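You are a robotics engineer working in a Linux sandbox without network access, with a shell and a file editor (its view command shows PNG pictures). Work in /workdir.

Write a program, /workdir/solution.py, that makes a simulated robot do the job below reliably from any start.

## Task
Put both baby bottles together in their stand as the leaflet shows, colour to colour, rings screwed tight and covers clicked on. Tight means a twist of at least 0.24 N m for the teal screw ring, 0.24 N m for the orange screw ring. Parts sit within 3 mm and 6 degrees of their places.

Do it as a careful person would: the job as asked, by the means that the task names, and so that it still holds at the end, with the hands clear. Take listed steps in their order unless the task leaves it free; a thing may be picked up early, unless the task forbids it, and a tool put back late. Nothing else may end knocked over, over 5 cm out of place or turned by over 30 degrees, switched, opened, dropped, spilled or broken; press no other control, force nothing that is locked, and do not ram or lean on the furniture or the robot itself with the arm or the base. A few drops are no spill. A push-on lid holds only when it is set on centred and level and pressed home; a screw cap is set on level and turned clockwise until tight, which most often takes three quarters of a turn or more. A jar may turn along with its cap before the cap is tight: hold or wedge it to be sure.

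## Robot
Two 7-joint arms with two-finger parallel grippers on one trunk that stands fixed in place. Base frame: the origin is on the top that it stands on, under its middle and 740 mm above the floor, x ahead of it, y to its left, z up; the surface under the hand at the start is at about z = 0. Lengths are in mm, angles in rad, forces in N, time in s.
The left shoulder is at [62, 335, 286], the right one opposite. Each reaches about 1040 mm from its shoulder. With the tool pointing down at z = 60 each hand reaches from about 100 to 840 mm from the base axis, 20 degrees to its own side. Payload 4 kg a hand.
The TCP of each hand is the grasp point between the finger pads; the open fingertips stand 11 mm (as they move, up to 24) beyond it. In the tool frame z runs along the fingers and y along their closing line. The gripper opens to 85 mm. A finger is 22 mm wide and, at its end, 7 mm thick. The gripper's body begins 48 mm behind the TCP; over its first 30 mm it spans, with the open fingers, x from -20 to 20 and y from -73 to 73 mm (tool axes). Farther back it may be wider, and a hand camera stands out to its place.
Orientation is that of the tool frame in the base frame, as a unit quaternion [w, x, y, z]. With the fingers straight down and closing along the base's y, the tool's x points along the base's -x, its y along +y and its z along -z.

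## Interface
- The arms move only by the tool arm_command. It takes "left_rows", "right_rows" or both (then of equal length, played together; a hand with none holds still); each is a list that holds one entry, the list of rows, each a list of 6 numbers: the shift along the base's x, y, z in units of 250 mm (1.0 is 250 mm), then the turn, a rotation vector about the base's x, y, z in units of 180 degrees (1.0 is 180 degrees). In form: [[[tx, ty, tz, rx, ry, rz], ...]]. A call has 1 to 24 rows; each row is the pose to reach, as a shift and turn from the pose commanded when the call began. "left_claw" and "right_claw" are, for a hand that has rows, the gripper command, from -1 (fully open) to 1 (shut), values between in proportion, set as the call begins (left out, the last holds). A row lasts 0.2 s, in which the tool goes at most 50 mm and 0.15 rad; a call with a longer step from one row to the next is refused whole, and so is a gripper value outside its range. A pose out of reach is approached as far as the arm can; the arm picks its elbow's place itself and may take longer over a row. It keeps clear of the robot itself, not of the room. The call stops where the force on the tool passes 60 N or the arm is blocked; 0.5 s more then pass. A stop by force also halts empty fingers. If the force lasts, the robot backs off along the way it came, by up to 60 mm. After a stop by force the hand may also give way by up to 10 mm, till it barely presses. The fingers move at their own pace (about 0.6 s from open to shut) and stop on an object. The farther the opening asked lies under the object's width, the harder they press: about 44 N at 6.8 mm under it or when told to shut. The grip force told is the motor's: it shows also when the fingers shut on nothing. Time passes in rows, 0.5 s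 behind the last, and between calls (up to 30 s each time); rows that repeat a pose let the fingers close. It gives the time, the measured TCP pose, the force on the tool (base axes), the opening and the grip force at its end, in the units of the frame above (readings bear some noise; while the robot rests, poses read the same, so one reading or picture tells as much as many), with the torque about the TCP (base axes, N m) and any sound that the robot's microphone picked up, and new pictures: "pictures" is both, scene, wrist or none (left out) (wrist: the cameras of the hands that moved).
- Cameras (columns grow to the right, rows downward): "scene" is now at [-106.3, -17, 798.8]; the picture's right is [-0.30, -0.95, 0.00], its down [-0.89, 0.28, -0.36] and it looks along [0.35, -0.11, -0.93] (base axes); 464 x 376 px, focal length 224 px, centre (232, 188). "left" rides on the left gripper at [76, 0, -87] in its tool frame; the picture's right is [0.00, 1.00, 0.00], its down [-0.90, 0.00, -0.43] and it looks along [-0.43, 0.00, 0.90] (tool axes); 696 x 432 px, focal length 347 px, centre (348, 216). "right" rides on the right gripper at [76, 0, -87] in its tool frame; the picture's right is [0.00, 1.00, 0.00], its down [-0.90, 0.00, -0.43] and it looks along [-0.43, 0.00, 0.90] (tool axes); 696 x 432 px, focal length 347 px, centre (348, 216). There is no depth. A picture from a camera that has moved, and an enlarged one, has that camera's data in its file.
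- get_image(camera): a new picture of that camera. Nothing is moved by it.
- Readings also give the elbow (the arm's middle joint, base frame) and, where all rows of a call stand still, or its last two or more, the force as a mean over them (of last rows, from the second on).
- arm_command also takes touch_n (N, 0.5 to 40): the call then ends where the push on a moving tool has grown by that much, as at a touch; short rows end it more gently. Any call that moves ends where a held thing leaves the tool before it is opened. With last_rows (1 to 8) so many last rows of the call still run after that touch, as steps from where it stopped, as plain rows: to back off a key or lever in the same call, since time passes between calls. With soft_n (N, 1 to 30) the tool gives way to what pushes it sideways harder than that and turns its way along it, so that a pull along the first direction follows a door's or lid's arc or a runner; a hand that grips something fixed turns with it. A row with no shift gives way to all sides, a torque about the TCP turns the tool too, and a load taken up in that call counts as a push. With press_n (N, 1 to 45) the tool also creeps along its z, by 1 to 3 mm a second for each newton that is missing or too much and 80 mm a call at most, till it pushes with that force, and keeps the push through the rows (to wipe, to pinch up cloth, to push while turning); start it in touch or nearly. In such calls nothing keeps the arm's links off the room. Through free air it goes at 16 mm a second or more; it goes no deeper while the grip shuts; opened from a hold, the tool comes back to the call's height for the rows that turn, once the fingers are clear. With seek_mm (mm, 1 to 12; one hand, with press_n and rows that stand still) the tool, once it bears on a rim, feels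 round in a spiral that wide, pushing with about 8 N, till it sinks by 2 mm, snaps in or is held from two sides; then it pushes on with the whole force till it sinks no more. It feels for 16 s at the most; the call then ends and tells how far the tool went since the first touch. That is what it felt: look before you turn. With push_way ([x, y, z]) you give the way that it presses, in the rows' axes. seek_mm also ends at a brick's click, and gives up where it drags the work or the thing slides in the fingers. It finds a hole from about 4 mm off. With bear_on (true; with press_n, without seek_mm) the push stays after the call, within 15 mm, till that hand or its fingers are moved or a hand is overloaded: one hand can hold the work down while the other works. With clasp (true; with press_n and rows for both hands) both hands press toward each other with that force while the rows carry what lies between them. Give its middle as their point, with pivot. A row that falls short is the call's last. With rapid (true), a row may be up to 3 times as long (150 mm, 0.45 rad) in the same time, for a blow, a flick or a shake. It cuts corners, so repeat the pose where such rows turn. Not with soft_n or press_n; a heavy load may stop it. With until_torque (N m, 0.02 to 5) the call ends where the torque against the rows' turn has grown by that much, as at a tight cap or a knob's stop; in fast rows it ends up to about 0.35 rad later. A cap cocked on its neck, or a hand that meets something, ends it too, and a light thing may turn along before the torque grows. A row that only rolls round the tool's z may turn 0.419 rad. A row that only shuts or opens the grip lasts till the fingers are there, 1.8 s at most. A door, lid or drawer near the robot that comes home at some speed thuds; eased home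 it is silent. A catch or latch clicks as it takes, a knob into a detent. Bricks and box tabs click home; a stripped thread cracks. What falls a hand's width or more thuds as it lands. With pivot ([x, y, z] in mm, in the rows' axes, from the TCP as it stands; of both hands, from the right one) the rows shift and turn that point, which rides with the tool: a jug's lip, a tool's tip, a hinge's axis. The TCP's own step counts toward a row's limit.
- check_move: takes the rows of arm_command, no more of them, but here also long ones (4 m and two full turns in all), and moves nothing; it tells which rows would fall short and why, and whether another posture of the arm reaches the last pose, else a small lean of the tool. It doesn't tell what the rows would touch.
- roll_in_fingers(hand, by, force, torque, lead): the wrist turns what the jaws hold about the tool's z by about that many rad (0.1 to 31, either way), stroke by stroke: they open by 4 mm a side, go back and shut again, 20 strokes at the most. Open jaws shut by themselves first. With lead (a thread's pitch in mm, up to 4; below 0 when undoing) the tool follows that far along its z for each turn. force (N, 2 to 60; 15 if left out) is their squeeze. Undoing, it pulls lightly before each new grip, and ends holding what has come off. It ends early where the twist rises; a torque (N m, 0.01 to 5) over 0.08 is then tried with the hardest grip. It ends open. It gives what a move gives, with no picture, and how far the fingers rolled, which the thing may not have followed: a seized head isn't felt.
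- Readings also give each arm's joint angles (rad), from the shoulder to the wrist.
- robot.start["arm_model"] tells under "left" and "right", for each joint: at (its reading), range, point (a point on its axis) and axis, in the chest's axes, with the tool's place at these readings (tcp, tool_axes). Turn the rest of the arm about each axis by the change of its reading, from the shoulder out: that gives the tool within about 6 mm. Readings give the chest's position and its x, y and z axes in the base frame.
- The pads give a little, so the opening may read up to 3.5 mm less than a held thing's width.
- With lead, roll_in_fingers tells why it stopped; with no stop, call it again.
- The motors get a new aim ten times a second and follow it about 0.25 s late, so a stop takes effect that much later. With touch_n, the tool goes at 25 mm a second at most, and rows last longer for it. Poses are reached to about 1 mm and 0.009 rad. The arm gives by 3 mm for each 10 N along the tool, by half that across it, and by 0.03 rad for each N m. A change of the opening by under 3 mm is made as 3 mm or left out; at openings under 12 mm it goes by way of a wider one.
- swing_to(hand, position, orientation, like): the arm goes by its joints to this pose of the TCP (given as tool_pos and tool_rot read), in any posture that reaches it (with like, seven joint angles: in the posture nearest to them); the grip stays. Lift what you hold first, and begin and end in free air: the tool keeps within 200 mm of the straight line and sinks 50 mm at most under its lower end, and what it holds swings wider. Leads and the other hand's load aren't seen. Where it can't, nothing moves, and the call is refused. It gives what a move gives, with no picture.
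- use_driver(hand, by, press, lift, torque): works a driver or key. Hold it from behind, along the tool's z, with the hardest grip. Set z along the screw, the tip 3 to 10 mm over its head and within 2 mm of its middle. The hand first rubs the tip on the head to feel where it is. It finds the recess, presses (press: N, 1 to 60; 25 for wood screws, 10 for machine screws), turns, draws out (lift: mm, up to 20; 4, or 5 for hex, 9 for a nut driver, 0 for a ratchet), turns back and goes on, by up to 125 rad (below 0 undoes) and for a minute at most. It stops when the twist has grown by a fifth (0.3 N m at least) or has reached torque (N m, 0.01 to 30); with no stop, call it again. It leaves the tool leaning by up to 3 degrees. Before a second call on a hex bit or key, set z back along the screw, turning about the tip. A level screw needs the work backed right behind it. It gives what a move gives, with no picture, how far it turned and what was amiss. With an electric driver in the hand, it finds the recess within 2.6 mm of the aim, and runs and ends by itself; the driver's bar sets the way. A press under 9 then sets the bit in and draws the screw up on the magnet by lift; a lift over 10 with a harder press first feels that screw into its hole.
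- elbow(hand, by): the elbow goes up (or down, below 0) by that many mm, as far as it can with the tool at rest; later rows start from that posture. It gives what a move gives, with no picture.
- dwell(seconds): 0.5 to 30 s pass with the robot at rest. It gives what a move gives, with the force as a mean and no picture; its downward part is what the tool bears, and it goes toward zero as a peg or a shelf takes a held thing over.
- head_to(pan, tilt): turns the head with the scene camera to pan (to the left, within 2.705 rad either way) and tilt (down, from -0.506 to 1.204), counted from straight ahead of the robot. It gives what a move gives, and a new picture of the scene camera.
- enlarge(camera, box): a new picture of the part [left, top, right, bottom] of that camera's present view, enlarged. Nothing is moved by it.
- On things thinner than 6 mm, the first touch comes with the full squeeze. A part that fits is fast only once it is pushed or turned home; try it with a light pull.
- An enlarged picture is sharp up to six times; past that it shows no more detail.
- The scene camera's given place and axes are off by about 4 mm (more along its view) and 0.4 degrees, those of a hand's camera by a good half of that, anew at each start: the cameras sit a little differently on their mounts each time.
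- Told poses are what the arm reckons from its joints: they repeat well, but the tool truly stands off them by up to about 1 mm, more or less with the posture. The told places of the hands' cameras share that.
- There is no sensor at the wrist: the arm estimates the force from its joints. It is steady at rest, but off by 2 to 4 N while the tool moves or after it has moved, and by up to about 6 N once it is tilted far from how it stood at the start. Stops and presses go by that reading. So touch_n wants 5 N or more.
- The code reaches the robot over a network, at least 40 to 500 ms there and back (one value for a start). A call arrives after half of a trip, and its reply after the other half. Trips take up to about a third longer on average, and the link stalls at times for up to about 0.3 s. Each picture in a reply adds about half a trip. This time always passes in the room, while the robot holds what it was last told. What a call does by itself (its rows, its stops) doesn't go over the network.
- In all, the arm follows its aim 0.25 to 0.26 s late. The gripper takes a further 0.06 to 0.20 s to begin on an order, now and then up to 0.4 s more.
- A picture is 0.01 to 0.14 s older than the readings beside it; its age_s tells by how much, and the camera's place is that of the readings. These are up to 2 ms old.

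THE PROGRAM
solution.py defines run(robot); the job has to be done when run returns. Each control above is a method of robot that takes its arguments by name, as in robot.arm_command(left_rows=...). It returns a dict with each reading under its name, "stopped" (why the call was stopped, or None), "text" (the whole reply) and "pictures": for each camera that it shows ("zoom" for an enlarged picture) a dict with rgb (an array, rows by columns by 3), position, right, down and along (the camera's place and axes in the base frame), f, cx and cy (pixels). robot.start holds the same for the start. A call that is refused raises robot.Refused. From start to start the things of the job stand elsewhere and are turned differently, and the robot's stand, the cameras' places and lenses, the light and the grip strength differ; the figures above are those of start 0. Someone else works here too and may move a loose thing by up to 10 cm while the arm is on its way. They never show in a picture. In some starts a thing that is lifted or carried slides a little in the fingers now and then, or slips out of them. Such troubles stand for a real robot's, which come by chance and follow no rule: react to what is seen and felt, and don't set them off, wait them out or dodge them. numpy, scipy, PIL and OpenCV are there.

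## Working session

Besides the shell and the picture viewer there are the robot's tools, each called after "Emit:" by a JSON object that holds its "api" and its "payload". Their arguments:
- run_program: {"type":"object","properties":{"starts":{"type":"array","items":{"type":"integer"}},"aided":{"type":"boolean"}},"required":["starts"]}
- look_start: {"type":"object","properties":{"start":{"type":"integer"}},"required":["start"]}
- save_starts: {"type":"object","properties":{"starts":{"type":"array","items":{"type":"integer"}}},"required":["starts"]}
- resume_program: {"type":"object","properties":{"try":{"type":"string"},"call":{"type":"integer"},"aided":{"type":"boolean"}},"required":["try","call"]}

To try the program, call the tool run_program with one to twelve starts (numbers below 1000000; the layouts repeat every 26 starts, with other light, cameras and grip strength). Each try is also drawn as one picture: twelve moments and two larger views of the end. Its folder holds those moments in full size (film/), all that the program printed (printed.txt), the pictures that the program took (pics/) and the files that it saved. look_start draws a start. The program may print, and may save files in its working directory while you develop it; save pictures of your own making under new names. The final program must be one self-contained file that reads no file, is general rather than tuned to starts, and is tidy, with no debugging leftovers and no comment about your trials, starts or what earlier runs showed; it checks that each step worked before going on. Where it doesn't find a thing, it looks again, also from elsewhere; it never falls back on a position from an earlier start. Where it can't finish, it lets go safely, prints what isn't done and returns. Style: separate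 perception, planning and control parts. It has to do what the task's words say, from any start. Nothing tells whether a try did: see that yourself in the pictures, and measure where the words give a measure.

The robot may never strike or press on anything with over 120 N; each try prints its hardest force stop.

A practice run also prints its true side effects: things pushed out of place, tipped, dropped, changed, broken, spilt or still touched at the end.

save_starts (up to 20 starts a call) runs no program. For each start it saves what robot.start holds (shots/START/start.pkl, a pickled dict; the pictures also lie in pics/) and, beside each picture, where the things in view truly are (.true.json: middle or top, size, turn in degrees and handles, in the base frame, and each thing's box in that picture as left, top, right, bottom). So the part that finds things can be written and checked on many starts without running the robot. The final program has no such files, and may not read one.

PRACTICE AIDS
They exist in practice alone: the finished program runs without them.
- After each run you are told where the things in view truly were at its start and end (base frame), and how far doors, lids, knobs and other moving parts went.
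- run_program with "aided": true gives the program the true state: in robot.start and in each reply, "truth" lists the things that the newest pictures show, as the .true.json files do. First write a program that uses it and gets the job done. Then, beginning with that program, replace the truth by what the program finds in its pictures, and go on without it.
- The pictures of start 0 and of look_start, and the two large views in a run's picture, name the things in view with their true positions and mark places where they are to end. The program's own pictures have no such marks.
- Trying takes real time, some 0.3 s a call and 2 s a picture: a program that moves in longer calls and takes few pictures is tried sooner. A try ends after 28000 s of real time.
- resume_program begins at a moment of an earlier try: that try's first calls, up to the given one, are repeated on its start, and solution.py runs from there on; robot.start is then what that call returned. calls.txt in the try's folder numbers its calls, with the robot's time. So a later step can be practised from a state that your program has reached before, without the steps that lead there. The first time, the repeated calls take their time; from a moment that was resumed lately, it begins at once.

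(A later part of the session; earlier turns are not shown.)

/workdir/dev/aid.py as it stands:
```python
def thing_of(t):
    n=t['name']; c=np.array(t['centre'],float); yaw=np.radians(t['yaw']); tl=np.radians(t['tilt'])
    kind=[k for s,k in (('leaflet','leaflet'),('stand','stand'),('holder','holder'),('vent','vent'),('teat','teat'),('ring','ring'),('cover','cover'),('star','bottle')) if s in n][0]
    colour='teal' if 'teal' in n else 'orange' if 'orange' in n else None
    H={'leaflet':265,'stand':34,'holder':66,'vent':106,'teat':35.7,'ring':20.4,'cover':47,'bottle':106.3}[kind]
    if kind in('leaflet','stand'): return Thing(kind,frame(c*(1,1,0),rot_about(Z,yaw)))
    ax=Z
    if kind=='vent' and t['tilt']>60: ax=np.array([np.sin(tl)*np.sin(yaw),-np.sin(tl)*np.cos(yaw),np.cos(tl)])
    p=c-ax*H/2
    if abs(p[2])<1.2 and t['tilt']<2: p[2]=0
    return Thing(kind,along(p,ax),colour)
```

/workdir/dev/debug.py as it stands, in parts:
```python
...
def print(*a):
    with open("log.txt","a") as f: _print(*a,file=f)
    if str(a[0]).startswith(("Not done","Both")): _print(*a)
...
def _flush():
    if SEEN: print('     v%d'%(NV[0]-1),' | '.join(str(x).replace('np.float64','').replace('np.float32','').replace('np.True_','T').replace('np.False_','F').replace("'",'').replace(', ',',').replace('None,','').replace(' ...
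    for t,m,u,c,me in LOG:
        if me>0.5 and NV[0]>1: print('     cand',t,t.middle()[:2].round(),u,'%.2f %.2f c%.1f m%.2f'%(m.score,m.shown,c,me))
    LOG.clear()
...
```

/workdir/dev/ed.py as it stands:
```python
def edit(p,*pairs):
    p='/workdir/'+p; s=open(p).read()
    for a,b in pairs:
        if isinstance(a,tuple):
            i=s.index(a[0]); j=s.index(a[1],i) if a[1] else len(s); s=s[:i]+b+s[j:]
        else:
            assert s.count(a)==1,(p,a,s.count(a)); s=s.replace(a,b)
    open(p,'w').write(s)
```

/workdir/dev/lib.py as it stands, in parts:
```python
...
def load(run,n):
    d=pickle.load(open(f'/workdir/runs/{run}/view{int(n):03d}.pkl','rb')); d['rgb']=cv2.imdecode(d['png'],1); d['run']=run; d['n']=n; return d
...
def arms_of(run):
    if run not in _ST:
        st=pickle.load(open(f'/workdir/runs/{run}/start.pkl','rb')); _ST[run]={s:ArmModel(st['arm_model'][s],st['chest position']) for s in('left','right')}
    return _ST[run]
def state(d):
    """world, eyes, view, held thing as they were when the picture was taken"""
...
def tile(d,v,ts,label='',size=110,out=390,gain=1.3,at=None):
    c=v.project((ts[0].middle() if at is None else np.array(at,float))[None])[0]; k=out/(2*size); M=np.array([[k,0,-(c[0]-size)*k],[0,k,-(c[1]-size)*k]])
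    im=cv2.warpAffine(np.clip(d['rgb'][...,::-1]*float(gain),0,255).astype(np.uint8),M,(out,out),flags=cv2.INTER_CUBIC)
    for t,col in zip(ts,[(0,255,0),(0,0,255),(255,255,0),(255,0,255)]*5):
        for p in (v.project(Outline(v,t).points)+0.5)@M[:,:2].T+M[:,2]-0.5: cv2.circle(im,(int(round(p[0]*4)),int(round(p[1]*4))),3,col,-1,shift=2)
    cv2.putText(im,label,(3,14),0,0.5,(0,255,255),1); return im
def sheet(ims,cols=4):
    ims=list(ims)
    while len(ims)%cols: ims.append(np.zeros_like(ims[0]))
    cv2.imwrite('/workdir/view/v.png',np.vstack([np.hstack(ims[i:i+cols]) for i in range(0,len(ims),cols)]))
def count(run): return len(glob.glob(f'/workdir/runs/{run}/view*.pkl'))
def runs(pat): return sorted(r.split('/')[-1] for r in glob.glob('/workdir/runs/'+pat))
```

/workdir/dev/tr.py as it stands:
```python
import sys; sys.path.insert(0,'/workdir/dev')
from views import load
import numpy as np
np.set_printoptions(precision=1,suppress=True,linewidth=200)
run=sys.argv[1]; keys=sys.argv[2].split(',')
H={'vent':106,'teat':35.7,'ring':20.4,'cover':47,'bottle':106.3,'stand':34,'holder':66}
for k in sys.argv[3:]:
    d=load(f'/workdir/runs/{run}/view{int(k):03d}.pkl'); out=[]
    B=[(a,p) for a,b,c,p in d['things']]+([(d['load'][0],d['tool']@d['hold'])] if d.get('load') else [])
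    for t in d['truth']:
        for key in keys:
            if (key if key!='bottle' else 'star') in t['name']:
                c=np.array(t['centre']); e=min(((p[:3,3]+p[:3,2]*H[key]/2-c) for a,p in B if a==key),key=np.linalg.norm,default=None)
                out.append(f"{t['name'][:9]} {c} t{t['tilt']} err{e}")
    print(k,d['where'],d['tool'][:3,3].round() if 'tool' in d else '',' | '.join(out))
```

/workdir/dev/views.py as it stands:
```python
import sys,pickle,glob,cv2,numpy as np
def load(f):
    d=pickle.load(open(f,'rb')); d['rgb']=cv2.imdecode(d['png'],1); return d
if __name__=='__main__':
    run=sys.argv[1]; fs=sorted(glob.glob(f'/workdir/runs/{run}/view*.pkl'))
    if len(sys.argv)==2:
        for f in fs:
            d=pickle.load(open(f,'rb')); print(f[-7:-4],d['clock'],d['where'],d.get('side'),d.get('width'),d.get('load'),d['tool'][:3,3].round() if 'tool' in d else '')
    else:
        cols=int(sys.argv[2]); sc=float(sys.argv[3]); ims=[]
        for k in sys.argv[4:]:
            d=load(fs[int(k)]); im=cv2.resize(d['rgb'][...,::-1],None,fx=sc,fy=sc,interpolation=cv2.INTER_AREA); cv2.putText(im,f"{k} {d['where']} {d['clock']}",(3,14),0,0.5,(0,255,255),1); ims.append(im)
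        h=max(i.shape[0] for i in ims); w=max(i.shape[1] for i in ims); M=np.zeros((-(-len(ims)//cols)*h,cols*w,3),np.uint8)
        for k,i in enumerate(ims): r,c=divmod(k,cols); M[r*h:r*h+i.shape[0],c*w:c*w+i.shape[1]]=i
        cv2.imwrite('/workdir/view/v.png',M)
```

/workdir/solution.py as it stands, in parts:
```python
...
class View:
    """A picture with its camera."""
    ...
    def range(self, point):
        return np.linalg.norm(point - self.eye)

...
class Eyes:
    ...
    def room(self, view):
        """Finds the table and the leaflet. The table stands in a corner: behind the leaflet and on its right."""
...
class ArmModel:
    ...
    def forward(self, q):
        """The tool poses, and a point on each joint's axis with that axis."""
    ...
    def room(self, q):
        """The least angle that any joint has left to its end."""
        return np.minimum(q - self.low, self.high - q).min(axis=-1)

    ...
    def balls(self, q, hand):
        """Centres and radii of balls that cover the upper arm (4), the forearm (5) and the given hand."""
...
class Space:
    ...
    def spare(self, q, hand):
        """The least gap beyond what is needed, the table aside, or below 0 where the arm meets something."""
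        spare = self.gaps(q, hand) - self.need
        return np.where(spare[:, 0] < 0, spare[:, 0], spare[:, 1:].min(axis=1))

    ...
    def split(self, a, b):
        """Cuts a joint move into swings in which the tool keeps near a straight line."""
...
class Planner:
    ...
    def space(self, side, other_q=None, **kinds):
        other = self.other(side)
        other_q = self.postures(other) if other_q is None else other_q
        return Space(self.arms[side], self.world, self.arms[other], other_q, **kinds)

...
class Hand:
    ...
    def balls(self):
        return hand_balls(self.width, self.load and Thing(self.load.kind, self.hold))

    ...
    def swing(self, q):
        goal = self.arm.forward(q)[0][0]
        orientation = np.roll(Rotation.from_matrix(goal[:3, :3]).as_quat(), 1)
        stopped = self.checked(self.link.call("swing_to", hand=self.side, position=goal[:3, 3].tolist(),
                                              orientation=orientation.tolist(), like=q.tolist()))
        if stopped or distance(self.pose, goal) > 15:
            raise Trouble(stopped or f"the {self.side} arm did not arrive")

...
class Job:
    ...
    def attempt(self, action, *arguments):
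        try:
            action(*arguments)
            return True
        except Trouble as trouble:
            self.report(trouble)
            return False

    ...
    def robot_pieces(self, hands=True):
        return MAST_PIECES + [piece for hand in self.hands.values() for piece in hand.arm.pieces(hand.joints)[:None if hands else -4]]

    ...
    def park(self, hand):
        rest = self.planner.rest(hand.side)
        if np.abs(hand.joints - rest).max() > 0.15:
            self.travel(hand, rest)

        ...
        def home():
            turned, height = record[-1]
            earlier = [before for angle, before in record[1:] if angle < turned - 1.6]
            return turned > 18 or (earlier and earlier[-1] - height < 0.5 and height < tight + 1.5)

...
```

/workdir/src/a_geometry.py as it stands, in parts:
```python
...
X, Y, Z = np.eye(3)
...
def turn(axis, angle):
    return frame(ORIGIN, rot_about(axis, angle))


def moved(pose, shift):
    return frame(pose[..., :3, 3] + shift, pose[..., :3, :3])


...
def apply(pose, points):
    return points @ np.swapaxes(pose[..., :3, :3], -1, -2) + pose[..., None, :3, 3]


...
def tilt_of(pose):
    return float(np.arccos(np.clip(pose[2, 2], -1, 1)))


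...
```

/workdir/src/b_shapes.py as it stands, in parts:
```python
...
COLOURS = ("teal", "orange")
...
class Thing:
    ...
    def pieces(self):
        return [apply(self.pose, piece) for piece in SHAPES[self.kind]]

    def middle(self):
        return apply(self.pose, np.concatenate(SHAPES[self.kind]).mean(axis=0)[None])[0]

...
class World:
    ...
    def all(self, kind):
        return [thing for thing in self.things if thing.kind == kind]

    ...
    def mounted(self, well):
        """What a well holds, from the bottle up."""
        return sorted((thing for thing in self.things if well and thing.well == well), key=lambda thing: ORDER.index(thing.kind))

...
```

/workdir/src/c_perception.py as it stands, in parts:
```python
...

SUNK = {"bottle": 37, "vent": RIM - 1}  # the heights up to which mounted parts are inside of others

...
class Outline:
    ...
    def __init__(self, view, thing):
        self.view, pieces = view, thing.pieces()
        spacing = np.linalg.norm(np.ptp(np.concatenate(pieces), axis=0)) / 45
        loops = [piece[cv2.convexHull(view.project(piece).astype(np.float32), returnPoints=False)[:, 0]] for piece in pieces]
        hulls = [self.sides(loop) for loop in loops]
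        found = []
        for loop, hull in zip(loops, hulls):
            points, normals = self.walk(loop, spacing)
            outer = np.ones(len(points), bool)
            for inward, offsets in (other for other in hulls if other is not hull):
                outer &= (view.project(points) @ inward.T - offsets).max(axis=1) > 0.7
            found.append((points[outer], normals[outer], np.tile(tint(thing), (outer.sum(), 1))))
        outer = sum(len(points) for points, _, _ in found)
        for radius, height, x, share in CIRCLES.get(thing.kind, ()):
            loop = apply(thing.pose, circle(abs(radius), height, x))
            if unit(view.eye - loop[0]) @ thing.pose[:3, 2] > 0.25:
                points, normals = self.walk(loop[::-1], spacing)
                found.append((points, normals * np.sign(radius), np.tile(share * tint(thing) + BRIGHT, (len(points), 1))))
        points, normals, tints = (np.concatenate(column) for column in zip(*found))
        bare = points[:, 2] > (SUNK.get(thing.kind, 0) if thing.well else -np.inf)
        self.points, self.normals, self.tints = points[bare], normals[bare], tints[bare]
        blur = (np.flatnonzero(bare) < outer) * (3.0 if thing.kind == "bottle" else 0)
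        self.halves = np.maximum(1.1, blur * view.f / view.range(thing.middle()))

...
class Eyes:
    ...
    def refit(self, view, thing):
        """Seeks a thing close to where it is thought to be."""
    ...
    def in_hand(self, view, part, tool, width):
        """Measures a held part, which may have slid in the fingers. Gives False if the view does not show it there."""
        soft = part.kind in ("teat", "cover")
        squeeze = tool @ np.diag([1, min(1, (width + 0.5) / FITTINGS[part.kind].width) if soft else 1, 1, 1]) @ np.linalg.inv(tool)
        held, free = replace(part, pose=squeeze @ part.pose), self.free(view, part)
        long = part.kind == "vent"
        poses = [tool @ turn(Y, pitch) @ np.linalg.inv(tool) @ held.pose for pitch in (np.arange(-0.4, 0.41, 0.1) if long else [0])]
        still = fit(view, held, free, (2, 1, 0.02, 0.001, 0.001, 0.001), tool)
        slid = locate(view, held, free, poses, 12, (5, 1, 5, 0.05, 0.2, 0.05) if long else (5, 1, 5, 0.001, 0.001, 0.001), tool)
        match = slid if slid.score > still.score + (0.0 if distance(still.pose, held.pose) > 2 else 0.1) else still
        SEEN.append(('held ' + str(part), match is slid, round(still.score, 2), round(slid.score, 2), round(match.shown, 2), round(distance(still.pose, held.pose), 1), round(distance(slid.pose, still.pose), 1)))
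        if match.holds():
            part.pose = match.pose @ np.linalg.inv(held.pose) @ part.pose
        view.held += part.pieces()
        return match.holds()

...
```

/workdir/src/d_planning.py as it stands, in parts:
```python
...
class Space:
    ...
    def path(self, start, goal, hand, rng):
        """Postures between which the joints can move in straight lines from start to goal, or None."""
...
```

```bash
cd /workdir
cat src/[a-f]_*.py dev/debug.py > solution.py; cat >> solution.py <<'E'
def run(robot):
    job=Job(robot); job.eyes.room(View(job.link.readings["pictures"]["scene"], job.robot_pieces()))
    for h in job.hands.values(): job.park(h)
    rng=np.random.default_rng(int(abs(robot.start['left_tool_pos'][0])*10)); R=[]
    def sw(hand,q,tag):
        a=hand.joints
        try: hand.swing(q); ok=1
        except Trouble as t: ok=0 if 'refused' in str(t) else -1
        R.append((hand.side,tag,a,q,ok,hand.joints)); pickle.dump(R,open('swings.pkl','wb')); return ok
    for side in ('left','right'):
        hand=job.hands[side]; arm=hand.arm; n=0
        for _ in range(3000):
            a=hand.joints
            q=a+rng.normal(0,1,7)*(0.25,0.15,0.1,0.2,0.8,0.9,0.6)
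            if not(-0.2<q[0]<1.1 and 0.1<q[1]<0.8 and abs(q[2])<0.4 and 0.8<q[3]<1.9 and abs(q[4])<2.6 and abs(q[5])<1.4 and abs(q[6])<2.2): continue
            if q[5]*a[5]>0 and rng.random()<0.75: continue
            line=np.linspace(a,q,15); sp=job.planner.space(side)
            if sp.spare(line,hand.balls()).min()<30 or arm.forward(line)[0][:,2,3].min()<250 or len(sp.split(a,q))>1: continue
            if not sw(hand,q,'full'):
                sw(hand,(a+q)/2,'half1') and sw(hand,q,'half2')
            n+=1
            if n>=35: break
        job.attempt(job.park,hand)
E
```

```text
(no output)
```

Emit:
{"api": "run_program", "payload": {"starts": [124,110,104]}}

```text
start 124: the program ran to its end; ended at 130 s after 46 calls; force stops 0; side effects: none; picture: runs/030_start124/film.png
truly, at the start (base frame, mm): bottle stand middle [412.0, 206.0, 17.0], turned 115.0 degrees; teal star bottle middle [467.0, 32.0, 53.0], turned -110.0 degrees; vent tube middle [648.0, -67.0, 12.0], turned 119.0 degrees; bottle teat middle [451.0, -50.0, 18.0], turned -130.0 degrees; orange star bottle middle [592.0, 185.0, 53.0], turned 43.0 degrees; vent tube middle [246.0, -72.0, 12.0], turned 105.0 degrees; bottle teat middle [169.0, -160.0, 18.0], turned -3.0 degrees; teal screw ring middle [707.0, 76.0, 10.0], turned -168.0 degrees; teal bottle cover middle [974.0, -35.0, 24.0], turned 131.0 degrees; orange screw ring middle [367.0, 37.0, 10.0], turned -72.0 degrees; orange bottle cover middle [110.0, 173.0, 24.0], turned 60.0 degrees; bottle leaflet middle [454.0, -277.0, 133.0], turned 173.0 degrees; tube holder middle [140.0, 25.0, 33.0], turned 90.0 degrees
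truly, at the end (base frame, mm): bottle stand middle [412.0, 206.0, 17.0], turned 115.0 degrees; teal star bottle middle [467.0, 32.0, 53.0], turned -110.0 degrees; vent tube middle [648.0, -67.0, 12.0], turned 119.0 degrees; bottle teat middle [451.0, -50.0, 18.0], turned -130.0 degrees; orange star bottle middle [592.0, 185.0, 53.0], turned 43.0 degrees; vent tube middle [246.0, -72.0, 12.0], turned 105.0 degrees; bottle teat middle [169.0, -160.0, 18.0], turned -3.0 degrees; teal screw ring middle [707.0, 76.0, 10.0], turned -168.0 degrees; teal bottle cover middle [974.0, -35.0, 24.0], turned 131.0 degrees; orange screw ring middle [367.0, 37.0, 10.0], turned -72.0 degrees; orange bottle cover middle [110.0, 173.0, 24.0], turned 60.0 degrees

start 110: the program ran to its end; ended at 271 s after 82 calls; force stops 0; side effects: none; picture: runs/030_start110/film.png
truly, at the start (base frame, mm): bottle stand middle [508.0, 135.0, 17.0], turned -23.0 degrees; teal star bottle middle [577.0, -8.0, 53.0], turned -97.0 degrees; vent tube middle [900.0, -75.0, 12.0], turned 59.0 degrees; bottle teat middle [297.0, 206.0, 18.0], turned 25.0 degrees; orange star bottle middle [355.0, 35.0, 53.0], turned -46.0 degrees; vent tube middle [37.0, -104.0, 12.0], turned 79.0 degrees; bottle teat middle [297.0, -122.0, 18.0], turned 34.0 degrees; teal screw ring middle [694.0, 186.0, 10.0], turned 176.0 degrees; teal bottle cover middle [720.0, 80.0, 24.0], turned 141.0 degrees; orange screw ring middle [494.0, -37.0, 10.0], turned -18.0 degrees; orange bottle cover middle [252.0, 98.0, 24.0], turned -79.0 degrees; bottle leaflet middle [602.0, -275.0, 133.0], turned -174.0 degrees; tube holder middle [140.0, 25.0, 33.0], turned 90.0 degrees
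truly, at the end (base frame, mm): bottle stand middle [508.0, 135.0, 17.0], turned -23.0 degrees; teal star bottle middle [577.0, -8.0, 53.0], turned -97.0 degrees; vent tube middle [900.0, -75.0, 12.0], turned 59.0 degrees; bottle teat middle [297.0, 206.0, 18.0], turned 25.0 degrees; orange star bottle middle [355.0, 35.0, 53.0], turned -46.0 degrees; vent tube middle [37.0, -104.0, 12.0], turned 79.0 degrees; bottle teat middle [297.0, -122.0, 18.0], turned 34.0 degrees; teal screw ring middle [694.0, 186.0, 10.0], turned 176.0 degrees; teal bottle cover middle [720.0, 80.0, 24.0], turned 141.0 degrees; orange screw ring middle [494.0, -37.0, 10.0], turned -18.0 degrees; orange bottle cover middle [252.0, 98.0, 24.0], turned -79.0 degrees

start 104: the program ran to its end; ended at 266 s after 81 calls; force stops 0; side effects: none; picture: runs/030_start104/film.png
truly, at the start (base frame, mm): bottle stand middle [215.0, -200.0, 17.0], turned -90.0 degrees; teal star bottle middle [375.0, -69.0, 53.0], turned -165.0 degrees; vent tube middle [166.0, 222.0, 12.0], turned -155.0 degrees; bottle teat middle [138.0, 22.0, 18.0], turned 102.0 degrees; orange star bottle middle [362.0, -223.0, 53.0], turned 35.0 degrees; bottle teat middle [179.0, -70.0, 18.0], turned 166.0 degrees; teal screw ring middle [211.0, 26.0, 10.0], turned -94.0 degrees; teal bottle cover middle [409.0, 153.0, 24.0], turned 97.0 degrees; orange screw ring middle [275.0, -365.0, 10.0], turned -11.0 degrees; orange bottle cover middle [80.0, -182.0, 24.0], turned 133.0 degrees; bottle leaflet middle [539.0, -225.0, 133.0], turned -93.0 degrees; tube holder middle [275.0, 160.0, 33.0], turned 180.0 degrees
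truly, at the end (base frame, mm): bottle stand middle [215.0, -200.0, 17.0], turned -90.0 degrees; teal star bottle middle [375.0, -69.0, 53.0], turned -165.0 degrees; vent tube middle [166.0, 222.0, 12.0], turned -155.0 degrees; bottle teat middle [138.0, 22.0, 18.0], turned 102.0 degrees; orange star bottle middle [362.0, -223.0, 53.0], turned 35.0 degrees; bottle teat middle [179.0, -70.0, 18.0], turned 166.0 degrees; teal screw ring middle [211.0, 26.0, 10.0], turned -94.0 degrees; teal bottle cover middle [409.0, 153.0, 24.0], turned 97.0 degrees; orange screw ring middle [275.0, -365.0, 10.0], turned -11.0 degrees; orange bottle cover middle [80.0, -182.0, 24.0], turned 133.0 degrees
```

```bash
cd /workdir/dev; python3 - <<'E'
from lib import *
for run in runs('030*'):
    R=pickle.load(open(f'/workdir/runs/{run}/swings.pkl','rb')); A=arms_of(run)
    print(run,len(R),sum(r[4]==1 for r in R),'cross',sum(r[2][5]*r[3][5]<0 for r in R))
    for side,tag,a,q,ok,b in R:
        if ok!=1 or np.abs(b-q).max()>0.15: print(side[0],tag,ok,a,q,'' if ok==0 else b)
print(A['left'].low,A['left'].high)
E
```

```text
030_start104 72 71 cross 44
l full 0 [-0.08  0.05 -0.08  0.9   0.01  0.5   2.45] [ 0.06  0.22 -0.01  1.    1.04 -0.67  1.83] 
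l full 1 [ 0.28  0.14 -0.35  0.9   0.98  0.09  1.46] [ 0.13  0.19 -0.38  0.85  0.85 -0.    2.09] [ 0.14  0.19 -0.37  0.84  1.17  0.    1.77]
l full 1 [ 0.61  0.38 -0.13  1.19 -0.69  0.22 -0.95] [ 0.45  0.25 -0.29  1.22  0.46 -0.06 -0.35] [ 0.42  0.26 -0.34  1.22  0.26 -0.06 -0.14]
r full 1 [ 0.05  0.05  0.06  0.9  -0.02  0.5  -2.51] [ 0.05  0.11  0.06  0.82 -2.07 -0.06 -1.83] [ 0.04  0.1   0.05  0.83 -1.9  -0.05 -1.99]
030_start110 76 73 cross 45
l full 0 [ 0.35  0.59 -0.35  0.84 -0.65 -0.05 -1.68] [ 0.49  0.54 -0.36  1.25 -0.55 -1.12 -2.15] 
r full 0 [ 0.58  0.21 -0.15  1.38 -0.98 -0.52  1.83] [ 0.34  0.34  0.05  1.45 -0.16 -1.31  1.84] 
r full 1 [ 0.48  0.46 -0.24  1.01  0.69  0.31  0.24] [ 0.19  0.5  -0.17  1.09  1.05 -0.03 -0.74] [ 0.16  0.5  -0.22  1.09  0.7  -0.02 -0.37]
r full 0 [ 0.17  0.38 -0.16  1.22  0.91  0.24  0.46] [ 0.29  0.55 -0.16  1.18 -0.16 -1.02  1.74] 
030_start124 40 36 cross 15
l full 0 [ 0.13  0.17 -0.13  1.02  2.08 -1.21  0.81] [-0.02  0.28 -0.16  1.22  1.54 -1.37  0.83] 
l full 0 [ 0.14  0.22 -0.29  1.16  0.96 -0.96  0.92] [ 0.31  0.31 -0.34  1.28  0.32 -1.38  1.04] 
l full 0 [ 0.01  0.1  -0.31  0.98  0.29  0.23  0.3 ] [ 0.17  0.12 -0.36  1.4   0.5  -1.23  0.32] 
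l half1 0 [ 0.01  0.1  -0.31  0.98  0.29  0.23  0.3 ] [ 0.09  0.11 -0.34  1.19  0.39 -0.5   0.31] 
[-3.05 -2.2  -3.05  0.03 -3.05 -2.04 -3.05] [3.05 2.2  3.05 2.53 3.05 2.04 3.05]
```

```bash
cd /workdir/dev; python3 - <<'E'
from lib import *
import re
D=[]
for run in runs('030*'):
    R=pickle.load(open(f'/workdir/runs/{run}/swings.pkl','rb')); A=arms_of(run)
    D+=[(A[s],a,q,ok) for s,tag,a,q,ok,b in R]
for run in runs('029*'):
    for l in open(f'/workdir/runs/{run}/log.txt'):
        if 'SWING' in l and '[295]' not in l:
            a,b,o=[np.array(eval(x)) for x in re.findall(r'\[[^\[\]]*,[^\[\]]*\]',l)[:3]]; D.append((arms_of(run)[l.split()[2]],a,b,0))
F=[]
for arm,a,q,ok in D:
    T,P,ax=arm.forward(np.linspace(a,q,21)); p=T[:,:3,3]
    stray=np.linalg.norm(p-np.linspace(p[0],p[-1],21),axis=1).max()
    tilt=np.arccos(-T[:,2,2]); 
    from scipy.spatial.transform import Slerp
    RR=Rotation.from_matrix(T[:,:3,:3]); S=Slerp([0,1],RR[[0,-1]])(np.linspace(0,1,21)); dev=(S.inv()*RR).magnitude().max()
    jac=np.concatenate([np.cross(ax,T[:,None,:3,3]-P)/300,ax],axis=2); sv=np.linalg.svd(jac)[1][:,-1]
    F.append((ok,stray,p[[0,-1],2].min()-p[:,2].min(),tilt.max()-tilt[[0,-1]].max(),dev,sv.min(),np.abs(a-q).max(),np.linalg.norm(a-q),tilt[0],tilt[-1],abs(q[5]),abs(q[5]-a[5]),abs(q[4]-a[4]),abs(q[6]-a[6]),p[0,2],p[-1,2]))
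F=np.array(F); names='stray sink overtilt dev sv maxdq normdq tilt0 tilt1 q6 dq6 dq5 dq7 z0 z1'.split()
for i,n in enumerate(names,1): print('%-8s'%n,'ok',np.percentile(F[F[:,0]==1,i],[0,10,50,90,100]),'refused',np.percentile(F[F[:,0]==0,i],[0,10,50,90,100]))
E
```

```text
stray    ok [  2.2    8.94  32.58  76.11 127.6 ] refused [ 15.4   31.34  78.63 104.02 119.05]
sink     ok [ 0.    0.    0.    0.   24.11] refused [0.   0.   0.   0.06 6.87]
overtilt ok [0.   0.   0.   0.02 0.19] refused [0.   0.   0.01 0.12 0.15]
dev      ok [0.   0.02 0.05 0.16 0.31] refused [0.02 0.07 0.2  0.32 0.36]
sv       ok [0.   0.02 0.09 0.26 0.4 ] refused [0.   0.01 0.04 0.13 0.3 ]
maxdq    ok [0.27 0.39 0.88 1.34 2.05] refused [0.54 0.82 1.13 1.45 1.7 ]
normdq   ok [0.31 0.62 1.13 1.64 2.24] refused [0.63 1.19 1.67 2.1  2.23]
tilt0    ok [0.48 1.02 1.53 2.19 2.9 ] refused [0.49 0.7  0.98 1.8  2.23]
tilt1    ok [0.47 1.02 1.52 2.19 2.91] refused [0.44 0.7  1.09 2.37 2.85]
q6       ok [0.   0.09 0.47 1.18 1.39] refused [0.03 0.11 0.49 1.33 1.41]
dq6      ok [0.   0.11 0.56 1.12 1.83] refused [0.16 0.79 1.03 1.45 1.7 ]
dq5      ok [0.   0.13 0.49 1.05 2.05] refused [0.09 0.55 0.86 1.13 1.14]
dq7      ok [0.   0.06 0.38 1.04 1.82] refused [0.   0.04 0.57 1.16 1.28]
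z0       ok [ 255.14  427.43  649.76  957.77 1100.77] refused [167.76 172.57 322.6  926.73 949.71]
z1       ok [ 254.79  427.47  647.92  956.9  1101.33] refused [250.31 275.45 372.97 951.81 996.51]
```

```bash
cd /workdir
python3 - <<'E'
import sys; sys.path.insert(0,'dev')
from ed import edit
edit('src/c_perception.py',
("""        blur = (np.flatnonzero(bare) < outer) * (3.0 if thing.kind == "bottle" else 0)
""","""        blur = np.where((np.flatnonzero(bare) < outer) & (thing.kind == "bottle"), 3.0, BLUR)
"""),
("""SUNK = {""","""BLUR = 0.6  # by how much an edge may stand off from the model's
SUNK = {"""),
("""        long = part.kind == "vent"
        poses = [tool @ turn(Y, pitch) @ np.linalg.inv(tool) @ held.pose for pitch in (np.arange(-0.4, 0.41, 0.1) if long else [0])]
""",""),
("""poses, 12, (5, 1, 5, 0.05, 0.2, 0.05) if long else (5, 1, 5, 0.001, 0.001, 0.001), tool)""","""[held.pose], 12, (5, 1, 5, 0.001, 0.001, 0.001), tool)"""))
E
cat > dev/t_slide.py <<'E'
from lib import *
import lib,collections
H={'vent':106,'teat':35.7,'ring':20.4,'cover':47,'bottle':106.3}
def cases():
    for run in runs('02[89]_*'):
        h0=None
        for n in range(count(run)):
            d=pickle.load(open(f'/workdir/runs/{run}/view{n:03d}.pkl','rb'))
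            if not d.get('load'): h0=None; continue
            if h0 is None: h0=d['hold']
            kind=d['load'][0]; c=[r for r in d['truth'] if thing_of(r).kind==kind]
            if not c or d['where'] in('recover','put_down') or d['width']<10: continue
            r=min(c,key=lambda r:np.linalg.norm(np.array(r['centre'])-d['tool'][:3,3]))
            pose=d['tool']@h0; mid=apply(pose,H[kind]/2*Z[None])[0]
            if abs(np.degrees(tilt_of(pose))-r['tilt'])>4 or np.linalg.norm(mid-r['centre'])>12: continue
            if kind=='vent' and pose[2,3]<110 and tilt_of(pose)<0.3: continue
            e=np.array(r['centre'])-mid
            yield run,n,moved(pose,e*(np.linalg.norm(e)>3.5))
if __name__=='__main__':
  C=list(cases())
  for blur in map(float,sys.argv[1].split(',')):
    lib.BLUR=blur; rng=np.random.default_rng(0); R=collections.defaultdict(list)
    for run,n,true in C:
        d=load(run,n); tool=d['tool']
        for mag in (0,8):
            w,e,v,p=state(d); a=rng.uniform(0,6.3); SEEN.clear()
            p.pose=moved(true,tool[:3,:3]@(mag*np.array([np.cos(a),0,np.sin(a)])))
            ok=e.in_hand(v,p,tool,d['width']); err=(p.pose-true)[:3,3]; ax=true[:3,2]
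            R[p.kind,mag].append((np.linalg.norm(np.cross(err,ax)),abs(err@ax),ok,SEEN[0][1],SEEN[0][2],SEEN[0][3]))
            if len(sys.argv)>2 and np.linalg.norm(err)>3: print(run,n,mag,err,SEEN[0])
    for k,r in sorted(R.items()):
        r=np.array(r,float); print(blur,k,len(r),'lat',np.percentile(r[:,0],[50,90,100]),'z',np.percentile(r[:,1],[50,90,100]),'ok %.2f slid %.2f'%(r[:,2].mean(),r[:,3].mean()),'still',np.percentile(r[:,4],[0,50,100]),'slid',np.percentile(r[:,5],[0,50]))
E
cd dev; time OMP_NUM_THREADS=1 python3 t_slide.py 0,0.6,1.0
```

```text
0.0 ('bottle', 0) 119 lat [0.72 1.32 2.03] z [0.   0.24 0.4 ] ok 1.00 slid 0.01 still [0.49 0.71 1.  ] slid [0.49 0.71]
0.0 ('bottle', 8) 119 lat [ 0.83  1.53 18.99] z [ 0.55  1.4  17.74] ok 1.00 slid 1.00 still [0.09 0.32 0.72] slid [0.49 0.71]
0.0 ('cover', 0) 34 lat [0.82 1.79 7.15] z [0.01 2.72 7.53] ok 1.00 slid 0.26 still [0.44 0.77 0.94] slid [0.57 0.82]
0.0 ('cover', 8) 34 lat [1.02 2.57 3.67] z [1.13 2.73 5.15] ok 1.00 slid 1.00 still [0.07 0.3  0.68] slid [0.51 0.81]
0.0 ('ring', 0) 52 lat [0.93 1.47 2.1 ] z [0.08 1.2  5.31] ok 1.00 slid 0.12 still [0.49 0.92 0.99] slid [0.59 0.95]
0.0 ('ring', 8) 52 lat [0.95 1.44 2.1 ] z [0.68 1.6  5.2 ] ok 1.00 slid 1.00 still [0.05 0.2  0.85] slid [0.59 0.95]
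0.0 ('teat', 0) 92 lat [0.75 1.14 1.63] z [0.   0.26 0.45] ok 1.00 slid 0.00 still [0.74 0.96 1.  ] slid [0.75 0.98]
0.0 ('teat', 8) 92 lat [0.86 1.46 2.07] z [0.56 1.78 6.87] ok 1.00 slid 0.99 still [0.04 0.21 0.96] slid [0.74 0.98]
0.0 ('vent', 0) 120 lat [0.81 1.51 8.02] z [0.65 2.45 5.66] ok 1.00 slid 0.22 still [0.55 0.86 1.  ] slid [0.57 0.9 ]
0.0 ('vent', 8) 120 lat [1.53 3.4  8.44] z [1.29 3.26 5.66] ok 1.00 slid 0.97 still [0.21 0.58 0.97] slid [0.57 0.9 ]
0.6 ('bottle', 0) 119 lat [0.72 1.32 2.01] z [0.   0.24 0.39] ok 1.00 slid 0.01 still [0.5  0.71 1.  ] slid [0.5  0.72]
0.6 ('bottle', 8) 119 lat [ 0.84  1.89 18.99] z [ 0.55  1.54 17.74] ok 1.00 slid 1.00 still [0.1  0.34 0.73] slid [0.5  0.72]
0.6 ('cover', 0) 34 lat [0.75 1.68 6.06] z [0.01 2.49 6.64] ok 1.00 slid 0.26 still [0.43 0.86 1.  ] slid [0.65 0.92]
0.6 ('cover', 8) 34 lat [1.03 2.42 3.72] z [1.3  2.58 5.8 ] ok 1.00 slid 1.00 still [0.09 0.38 0.86] slid [0.64 0.92]
0.6 ('ring', 0) 52 lat [0.95 1.5  2.07] z [0.06 0.55 5.3 ] ok 1.00 slid 0.08 still [0.51 0.97 1.  ] slid [0.62 0.98]
0.6 ('ring', 8) 52 lat [0.97 1.44 2.07] z [0.63 1.49 5.34] ok 1.00 slid 1.00 still [0.06 0.21 0.91] slid [0.63 0.98]
0.6 ('teat', 0) 92 lat [0.74 1.14 1.63] z [0.   0.26 0.46] ok 1.00 slid 0.00 still [0.74 1.   1.  ] slid [0.74 1.  ]
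0.6 ('teat', 8) 92 lat [0.89 1.49 2.09] z [0.53 1.98 6.88] ok 1.00 slid 0.99 still [0.06 0.31 1.  ] slid [0.74 1.  ]
0.6 ('vent', 0) 120 lat [0.82 1.41 3.04] z [0.65 2.23 5.72] ok 1.00 slid 0.15 still [0.66 0.93 1.  ] slid [0.67 0.96]
0.6 ('vent', 8) 120 lat [1.71 3.31 7.27] z [1.17 2.94 5.73] ok 1.00 slid 0.97 still [0.27 0.66 1.  ] slid [0.67 0.96]
1.0 ('bottle', 0) 119 lat [0.73 1.33 1.94] z [0.   0.22 0.57] ok 1.00 slid 0.01 still [0.48 0.72 1.  ] slid [0.48 0.72]
1.0 ('bottle', 8) 119 lat [ 0.93  3.3  19.89] z [ 0.69  6.13 17.67] ok 1.00 slid 0.98 still [0.11 0.36 0.79] slid [0.48 0.73]
1.0 ('cover', 0) 34 lat [0.8  1.76 5.93] z [0.01 3.42 7.47] ok 1.00 slid 0.26 still [0.51 0.93 1.  ] slid [0.71 0.96]
1.0 ('cover', 8) 34 lat [1.08 1.76 3.56] z [1.36 3.17 6.01] ok 1.00 slid 1.00 still [0.08 0.43 0.93] slid [0.74 0.97]
1.0 ('ring', 0) 52 lat [0.95 1.57 2.12] z [0.03 0.42 6.41] ok 1.00 slid 0.02 still [0.54 0.99 1.  ] slid [0.64 0.99]
1.0 ('ring', 8) 52 lat [0.97 1.45 1.96] z [0.55 1.5  6.38] ok 1.00 slid 1.00 still [0.08 0.28 1.  ] slid [0.64 0.99]
1.0 ('teat', 0) 92 lat [0.78 1.18 1.68] z [0.   0.28 0.48] ok 1.00 slid 0.00 still [0.75 1.   1.  ] slid [0.75 1.  ]
1.0 ('teat', 8) 92 lat [1.02 1.76 2.83] z [0.78 2.61 8.51] ok 1.00 slid 0.93 still [0.06 0.47 1.  ] slid [0.75 1.  ]
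1.0 ('vent', 0) 120 lat [0.83 1.42 5.62] z [0.63 2.59 5.86] ok 1.00 slid 0.13 still [0.8  0.97 1.  ] slid [0.83 0.99]
1.0 ('vent', 8) 120 lat [2.03 4.69 8.36] z [1.42 3.11 5.85] ok 1.00 slid 0.91 still [0.28 0.74 1.  ] slid [0.83 0.99]
real	2m50.404s
user	2m43.922s
sys	0m5.529s
```

```bash
cd /workdir/dev; OMP_NUM_THREADS=1 python3 t_slide.py 0.6 v | grep -E "^02[0-9]_start[0-9]+ [0-9]+ 0 |bottle'," | grep -v "^0.6" | sed 's/np.float64//g; s/np\.//g' | cut -c1-140
```

```text
028_start1 22 8 [ 16.97  -4.61 -15.51] ('held orange bottle', True, (0.21), (0.68), (0.93), 1.7, 14.6)
028_start1 99 0 [ 0.74 -1.54 -4.3 ] ('held orange cover', True, (0.51), (0.81), (0.71), 0.3, 4.7)
028_start1 100 0 [ 2.48 -3.13 -6.18] ('held orange cover', True, (0.43), (0.65), (0.54), 1.1, 8.0)
028_start1 101 0 [ 3.2  -5.14 -6.64] ('held orange cover', True, (0.53), (0.67), (0.48), 1.5, 10.0)
029_start104 27 8 [ -8.11  -5.11 -17.15] ('held orange bottle', True, (0.42), (0.63), (0.83), 3.2, 14.7)
029_start104 52 0 [-1.29  0.73 -4.62] ('held vent', True, (0.66), (0.67), (0.79), 3.1, 2.5)
029_start104 53 0 [-0.89  0.19 -4.51] ('held vent', True, (0.75), (0.75), (0.79), 3.0, 2.2)
029_start106 51 0 [-3.03 -1.57 -1.12] ('held vent', True, (0.94), (0.95), (0.8), 2.9, 1.0)
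029_start106 58 0 [ 0.74 -0.44 -5.72] ('held vent', True, (0.81), (0.89), (0.76), 2.9, 3.6)
029_start106 59 0 [ 0.74  0.05 -5.22] ('held vent', True, (0.81), (0.81), (0.78), 3.0, 3.0)
029_start108 91 0 [ 1.39 -0.41 -5.3 ] ('held orange ring', True, (0.79), (1.0), (0.89), 0.6, 5.7)
029_start108 101 0 [ 0.31 -0.92  4.02] ('held orange ring', True, (0.51), (0.62), (0.82), 1.5, 4.5)
029_start109 20 8 [ 17.87  -5.15 -13.1 ] ('held orange bottle', True, (0.24), (0.66), (0.95), 2.3, 13.5)
029_start109 38 0 [ 1.08  1.28 -5.08] ('held vent', True, (0.78), (0.81), (0.81), 2.8, 3.1)
029_start109 39 0 [ 0.84 -0.73 -2.88] ('held vent', False, (0.82), (0.81), (0.79), 3.1, 2.3)
029_start111 18 8 [ -5.39  -9.25 -17.75] ('held orange bottle', True, (0.45), (0.58), (0.83), 1.4, 14.2)
029_start112 11 8 [1.71 2.32 4.86] ('held teal bottle', True, (0.3), (0.72), (0.69), 2.1, 8.3)
029_start112 13 8 [2.56 2.64 6.05] ('held teal bottle', True, (0.12), (0.64), (0.66), 0.5, 11.8)
029_start116 31 0 [ 0.29  2.98 -2.37] ('held vent', True, (0.88), (0.97), (0.9), 2.0, 4.2)
029_start116 32 0 [ 0.18  2.73 -2.53] ('held vent', True, (0.88), (0.96), (0.9), 2.2, 4.1)
029_start125 19 8 [  5.13 -17.9   10.96] ('held orange bottle', True, (0.37), (0.58), (0.74), 1.5, 14.6)
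029_start125 20 8 [-4.02 18.51 -9.74] ('held orange bottle', True, (0.31), (0.6), (0.86), 1.8, 14.8)
```

```bash
cd /workdir/dev; cat > t.py <<'E'
from lib import *
ims=[]
for run,n in [('028_start1',99),('028_start1',101),('029_start108',90),('029_start108',91),('029_start106',58),('029_start116',31),('028_start1',22),('029_start125',19)]:
    d=load(run,n); w,e,v,t=state(d); t0=replace(t); e.in_hand(v,t,d['tool'],d['width']); print(SEEN.pop(),d['width'],d['corr'])
    ims.append(tile(d,v,[t0,t],f'{run} {n}',size=130,out=390))
sheet(ims,4)
E
python3 t.py | sed 's/np.float64//g; s/np\.//g'; python3 tr.py 028_start1 cover 97 98 99 100 101 102 | cut -c1-200
```

```text
('held orange cover', True, (0.51), (0.82), (0.71), 0.6, 3.1) 50.7 [-1.06 -0.19  0.18]
('held orange cover', True, (0.71), (0.89), (0.41), 0.6, 3.1) 53.1 [-1.06 -0.19  0.18]
('held orange ring', False, (0.92), (0.92), (0.89), 0.9, 0.0) 52.8 [ 0.82 -0.02 -2.02]
('held orange ring', True, (0.79), (1.0), (0.89), 0.3, 5.8) 52.8 [ 0.82 -0.02 -2.02]
('held vent', True, (0.9), (0.9), (0.76), 2.8, 0.2) 36.1 [-4.19 -2.73  1.37]
('held vent', False, (0.95), (0.95), (0.9), 1.4, 0.1) 36.0 [-0.4  -0.04 -2.16]
('held orange bottle', False, (0.64), (0.66), (0.7), 0.4, 0.7) 38.7 [-1.06 -0.19  0.18]
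('held orange bottle', False, (0.57), (0.61), (0.78), 0.3, 20.4) 38.9 [ 1.19 -0.68  2.66]
97 take [ 657. -253.   58.] teal bott [508. -40. 133.] t0 err[-0.6  0.4  0. ] | orange bo [ 657. -254.   24.] t0 err[-0.2  0.5 -0.5]
98 take [ 656. -254.  133.] teal bott [508. -40. 133.] t0 err[-0.6  0.4  0. ] | orange bo [ 656. -254.  133.] t0 err[-0.2  0.5  1. ]
99 mount [570.  34. 258.] teal bott [508. -40. 133.] t0 err[-0.6  0.4  0. ] | orange bo [570.  34. 257.] t0 err[-1.4  0.6  1.3]
100 lower [568.  36. 190.] teal bott [508. -40. 133.] t0 err[-0.4  0.7  0. ] | orange bo [569.  35. 189.] t0 err[-0.6 -0.1 -1.5]
101 lower [569.  36. 158.] teal bott [508. -40. 133.] t0 err[-0.4  0.7  0. ] | orange bo [569.  35. 159.] t0 err[-0.7 -0.3 -3.4]
102 mount [570.  34. 168.] teal bott [508. -40. 133.] t0 err[-0.4  0.7  0. ] | orange bo [569.  35. 134.] t0 err[-0.9 -0.1 -1. ]
```

View /workdir/view/v.png

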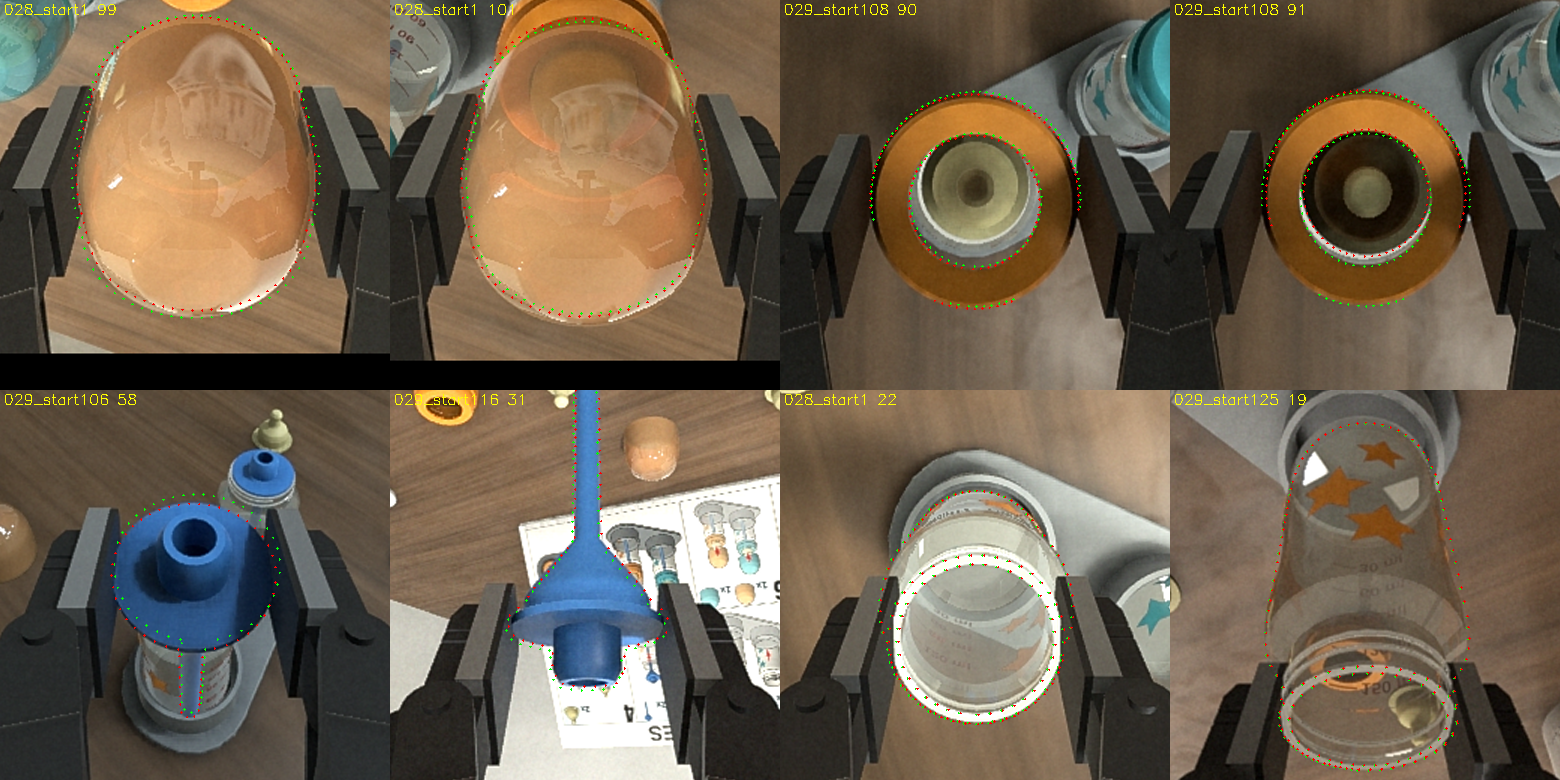

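```bash
cd /workdir/dev; cat > t_stack.py <<'E'
from lib import *
import lib,collections
H={'vent':106,'teat':35.7,'ring':20.4,'cover':47,'bottle':106.3,'stand':34}
R=collections.defaultdict(list)
for run in runs(sys.argv[1]):
    for n in range(count(run)):
        d=pickle.load(open(f'/workdir/runs/{run}/view{n:03d}.pkl','rb'))
        if d['where'] not in('mount','lower','come_over','around') or not d['truth']: continue
        d=load(run,n); w,e,v,p=state(d)
        if p: v.held+=p.pieces()
        low=bool(p and p.kind=='vent' and p.pose[2,3]<110)
        for t in w.all('stand')+[w.mounted(c)[-1] for c in COLOURS if w.mounted(c)]:
            c=[r for r in d['truth'] if thing_of(r).kind==t.kind]
            if not c: continue
            mid=apply(t.pose,H[t.kind]/2*Z[None])[0]; c=min((np.array(r['centre']) for r in c),key=lambda c:np.linalg.norm(c-mid))
            if np.linalg.norm((c-mid)[:2])>5 or abs(c-mid)[2]>4: continue
            m=e.refit(v,t); err=(apply(m.pose,H[t.kind]/2*Z[None])[0]-c)[:2]; ray=t.middle()-v.eye
            top=apply(t.pose,H[t.kind]*Z[None])[0]-v.eye
            if m.shown>0.25 and not low: R[t.kind].append((m.score,m.shown,np.linalg.norm(err),-top[2]/np.linalg.norm(top),run,n))
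for k,r in R.items():
    a=np.array([x[:4] for x in r]); print(k,len(a),'score',np.percentile(a[:,0],[0,2,10,50]),'err',np.percentile(a[:,2],[50,90,98,100]))
    for x in r:
        if x[2]>4 or x[0]<0.5: print('    %.2f shown %.2f err %.1f steep %.2f %s %d'%x)
E
OMP_NUM_THREADS=1 python3 t_stack.py '02[89]*'
```

```text
stand 317 score [0.51 0.65 0.78 0.89] err [1.13 1.96 2.63 3.67]
bottle 172 score [0.33 0.4  0.68 0.88] err [1.15 2.44 3.86 7.85]
    0.91 shown 1.00 err 4.7 steep 0.24 028_start10 35
    0.33 shown 0.65 err 0.4 steep 0.50 029_start106 31
    0.37 shown 0.70 err 0.7 steep 0.47 029_start106 32
    0.44 shown 0.70 err 7.8 steep 0.60 029_start106 45
    0.37 shown 0.73 err 0.8 steep 0.55 029_start106 46
    0.33 shown 0.88 err 0.9 steep 0.35 029_start106 48
    0.49 shown 0.84 err 3.6 steep 0.34 029_start109 34
    0.54 shown 0.93 err 4.1 steep 0.54 029_start111 25
    0.58 shown 0.98 err 4.1 steep 0.54 029_start111 26
vent 140 score [0.8  0.86 0.94 1.  ] err [1.52 2.54 3.12 3.29]
teat 91 score [0.14 0.18 0.37 1.  ] err [ 1.24 10.25 18.12 20.57]
    0.98 shown 1.00 err 8.3 steep 0.20 028_start1 75
    0.37 shown 0.41 err 10.9 steep 0.95 028_start1 81
    0.36 shown 0.34 err 11.9 steep 0.92 028_start1 82
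    0.31 shown 0.41 err 10.5 steep 0.96 028_start3 68
    0.36 shown 0.31 err 9.8 steep 0.97 028_start3 83
    0.96 shown 1.00 err 4.4 steep 0.20 029_start108 84
    0.14 shown 0.27 err 18.0 steep 0.69 029_start112 113
    0.16 shown 0.25 err 20.6 steep 0.67 029_start112 114
    0.18 shown 0.26 err 18.7 steep 0.72 029_start112 117
    0.93 shown 1.00 err 6.3 steep 0.28 029_start112 127
    0.18 shown 0.53 err 15.6 steep 0.76 029_start112 134
    0.19 shown 0.51 err 14.5 steep 0.77 029_start112 144
    0.94 shown 0.80 err 4.5 steep 0.31 029_start116 77
    0.36 shown 0.40 err 10.3 steep 0.95 029_start116 87
    0.55 shown 0.28 err 10.1 steep 0.93 029_start116 88
    0.50 shown 0.36 err 9.2 steep 0.95 029_start116 89
    0.42 shown 0.31 err 10.3 steep 0.93 029_start116 90
ring 116 score [0.78 0.81 0.9  0.99] err [1.08 2.53 5.06 6.21]
    0.90 shown 0.53 err 5.3 steep 0.49 028_start1 75
    0.98 shown 0.52 err 4.9 steep 0.48 029_start112 127
    0.92 shown 0.53 err 4.2 steep 0.41 029_start112 148
    0.95 shown 0.53 err 5.1 steep 0.48 029_start112 148
    0.99 shown 0.52 err 6.2 steep 0.34 029_start116 102
    0.96 shown 0.53 err 4.3 steep 0.48 029_start116 102
cover 26 score [0.79 0.82 0.87 0.94] err [1.   1.93 3.08 3.27]
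```

```bash
cd /workdir/dev; cat > t.py <<'E'
from lib import *
ims=[]
for run,n,k,c in [('029_start112',134,'teat','orange'),('029_start112',113,'teat','orange'),('029_start116',88,'teat','orange'),('028_start1',81,'teat','orange'),('029_start106',31,'bottle','orange'),('029_start106',45,'bottle','orange'),('029_start106',48,'bottle','orange'),('029_start111',25,'bottle','orange')]:
    d=load(run,n); w,e,v,p=state(d)
    if p: v.held+=p.pieces()
    t=w.mounted(c)[-1]; m=e.refit(v,t); print(SEEN.pop(),d['where'],d['load'])
    ims.append(tile(d,v,[t,replace(t,pose=m.pose)],f'{run} {n}',size=80 if k=='teat' else 110,out=390))
sheet(ims,4)
E
python3 t.py | sed 's/np.float64//g; s/np\.//g'
```

```text
('teat', 'orange', (0.18), (0.53), 15.4) lower ('ring', 'orange')
('vent', 'orange', (1.0), (0.29), 0.9) lower ('teat', None)
('teat', 'orange', (0.55), (0.28), 10.1) lower ('ring', 'orange')
('teat', 'orange', (0.37), (0.41), 11.1) lower ('ring', 'orange')
('orange bottle', 'orange', (0.33), (0.65), 0.7) mount ('vent', None)
('orange bottle', 'orange', (0.44), (0.7), 8.0) mount ('vent', None)
('orange bottle', 'orange', (0.33), (0.88), 0.9) mount None
('orange bottle', 'orange', (0.54), (0.93), 3.9) mount ('vent', None)
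```

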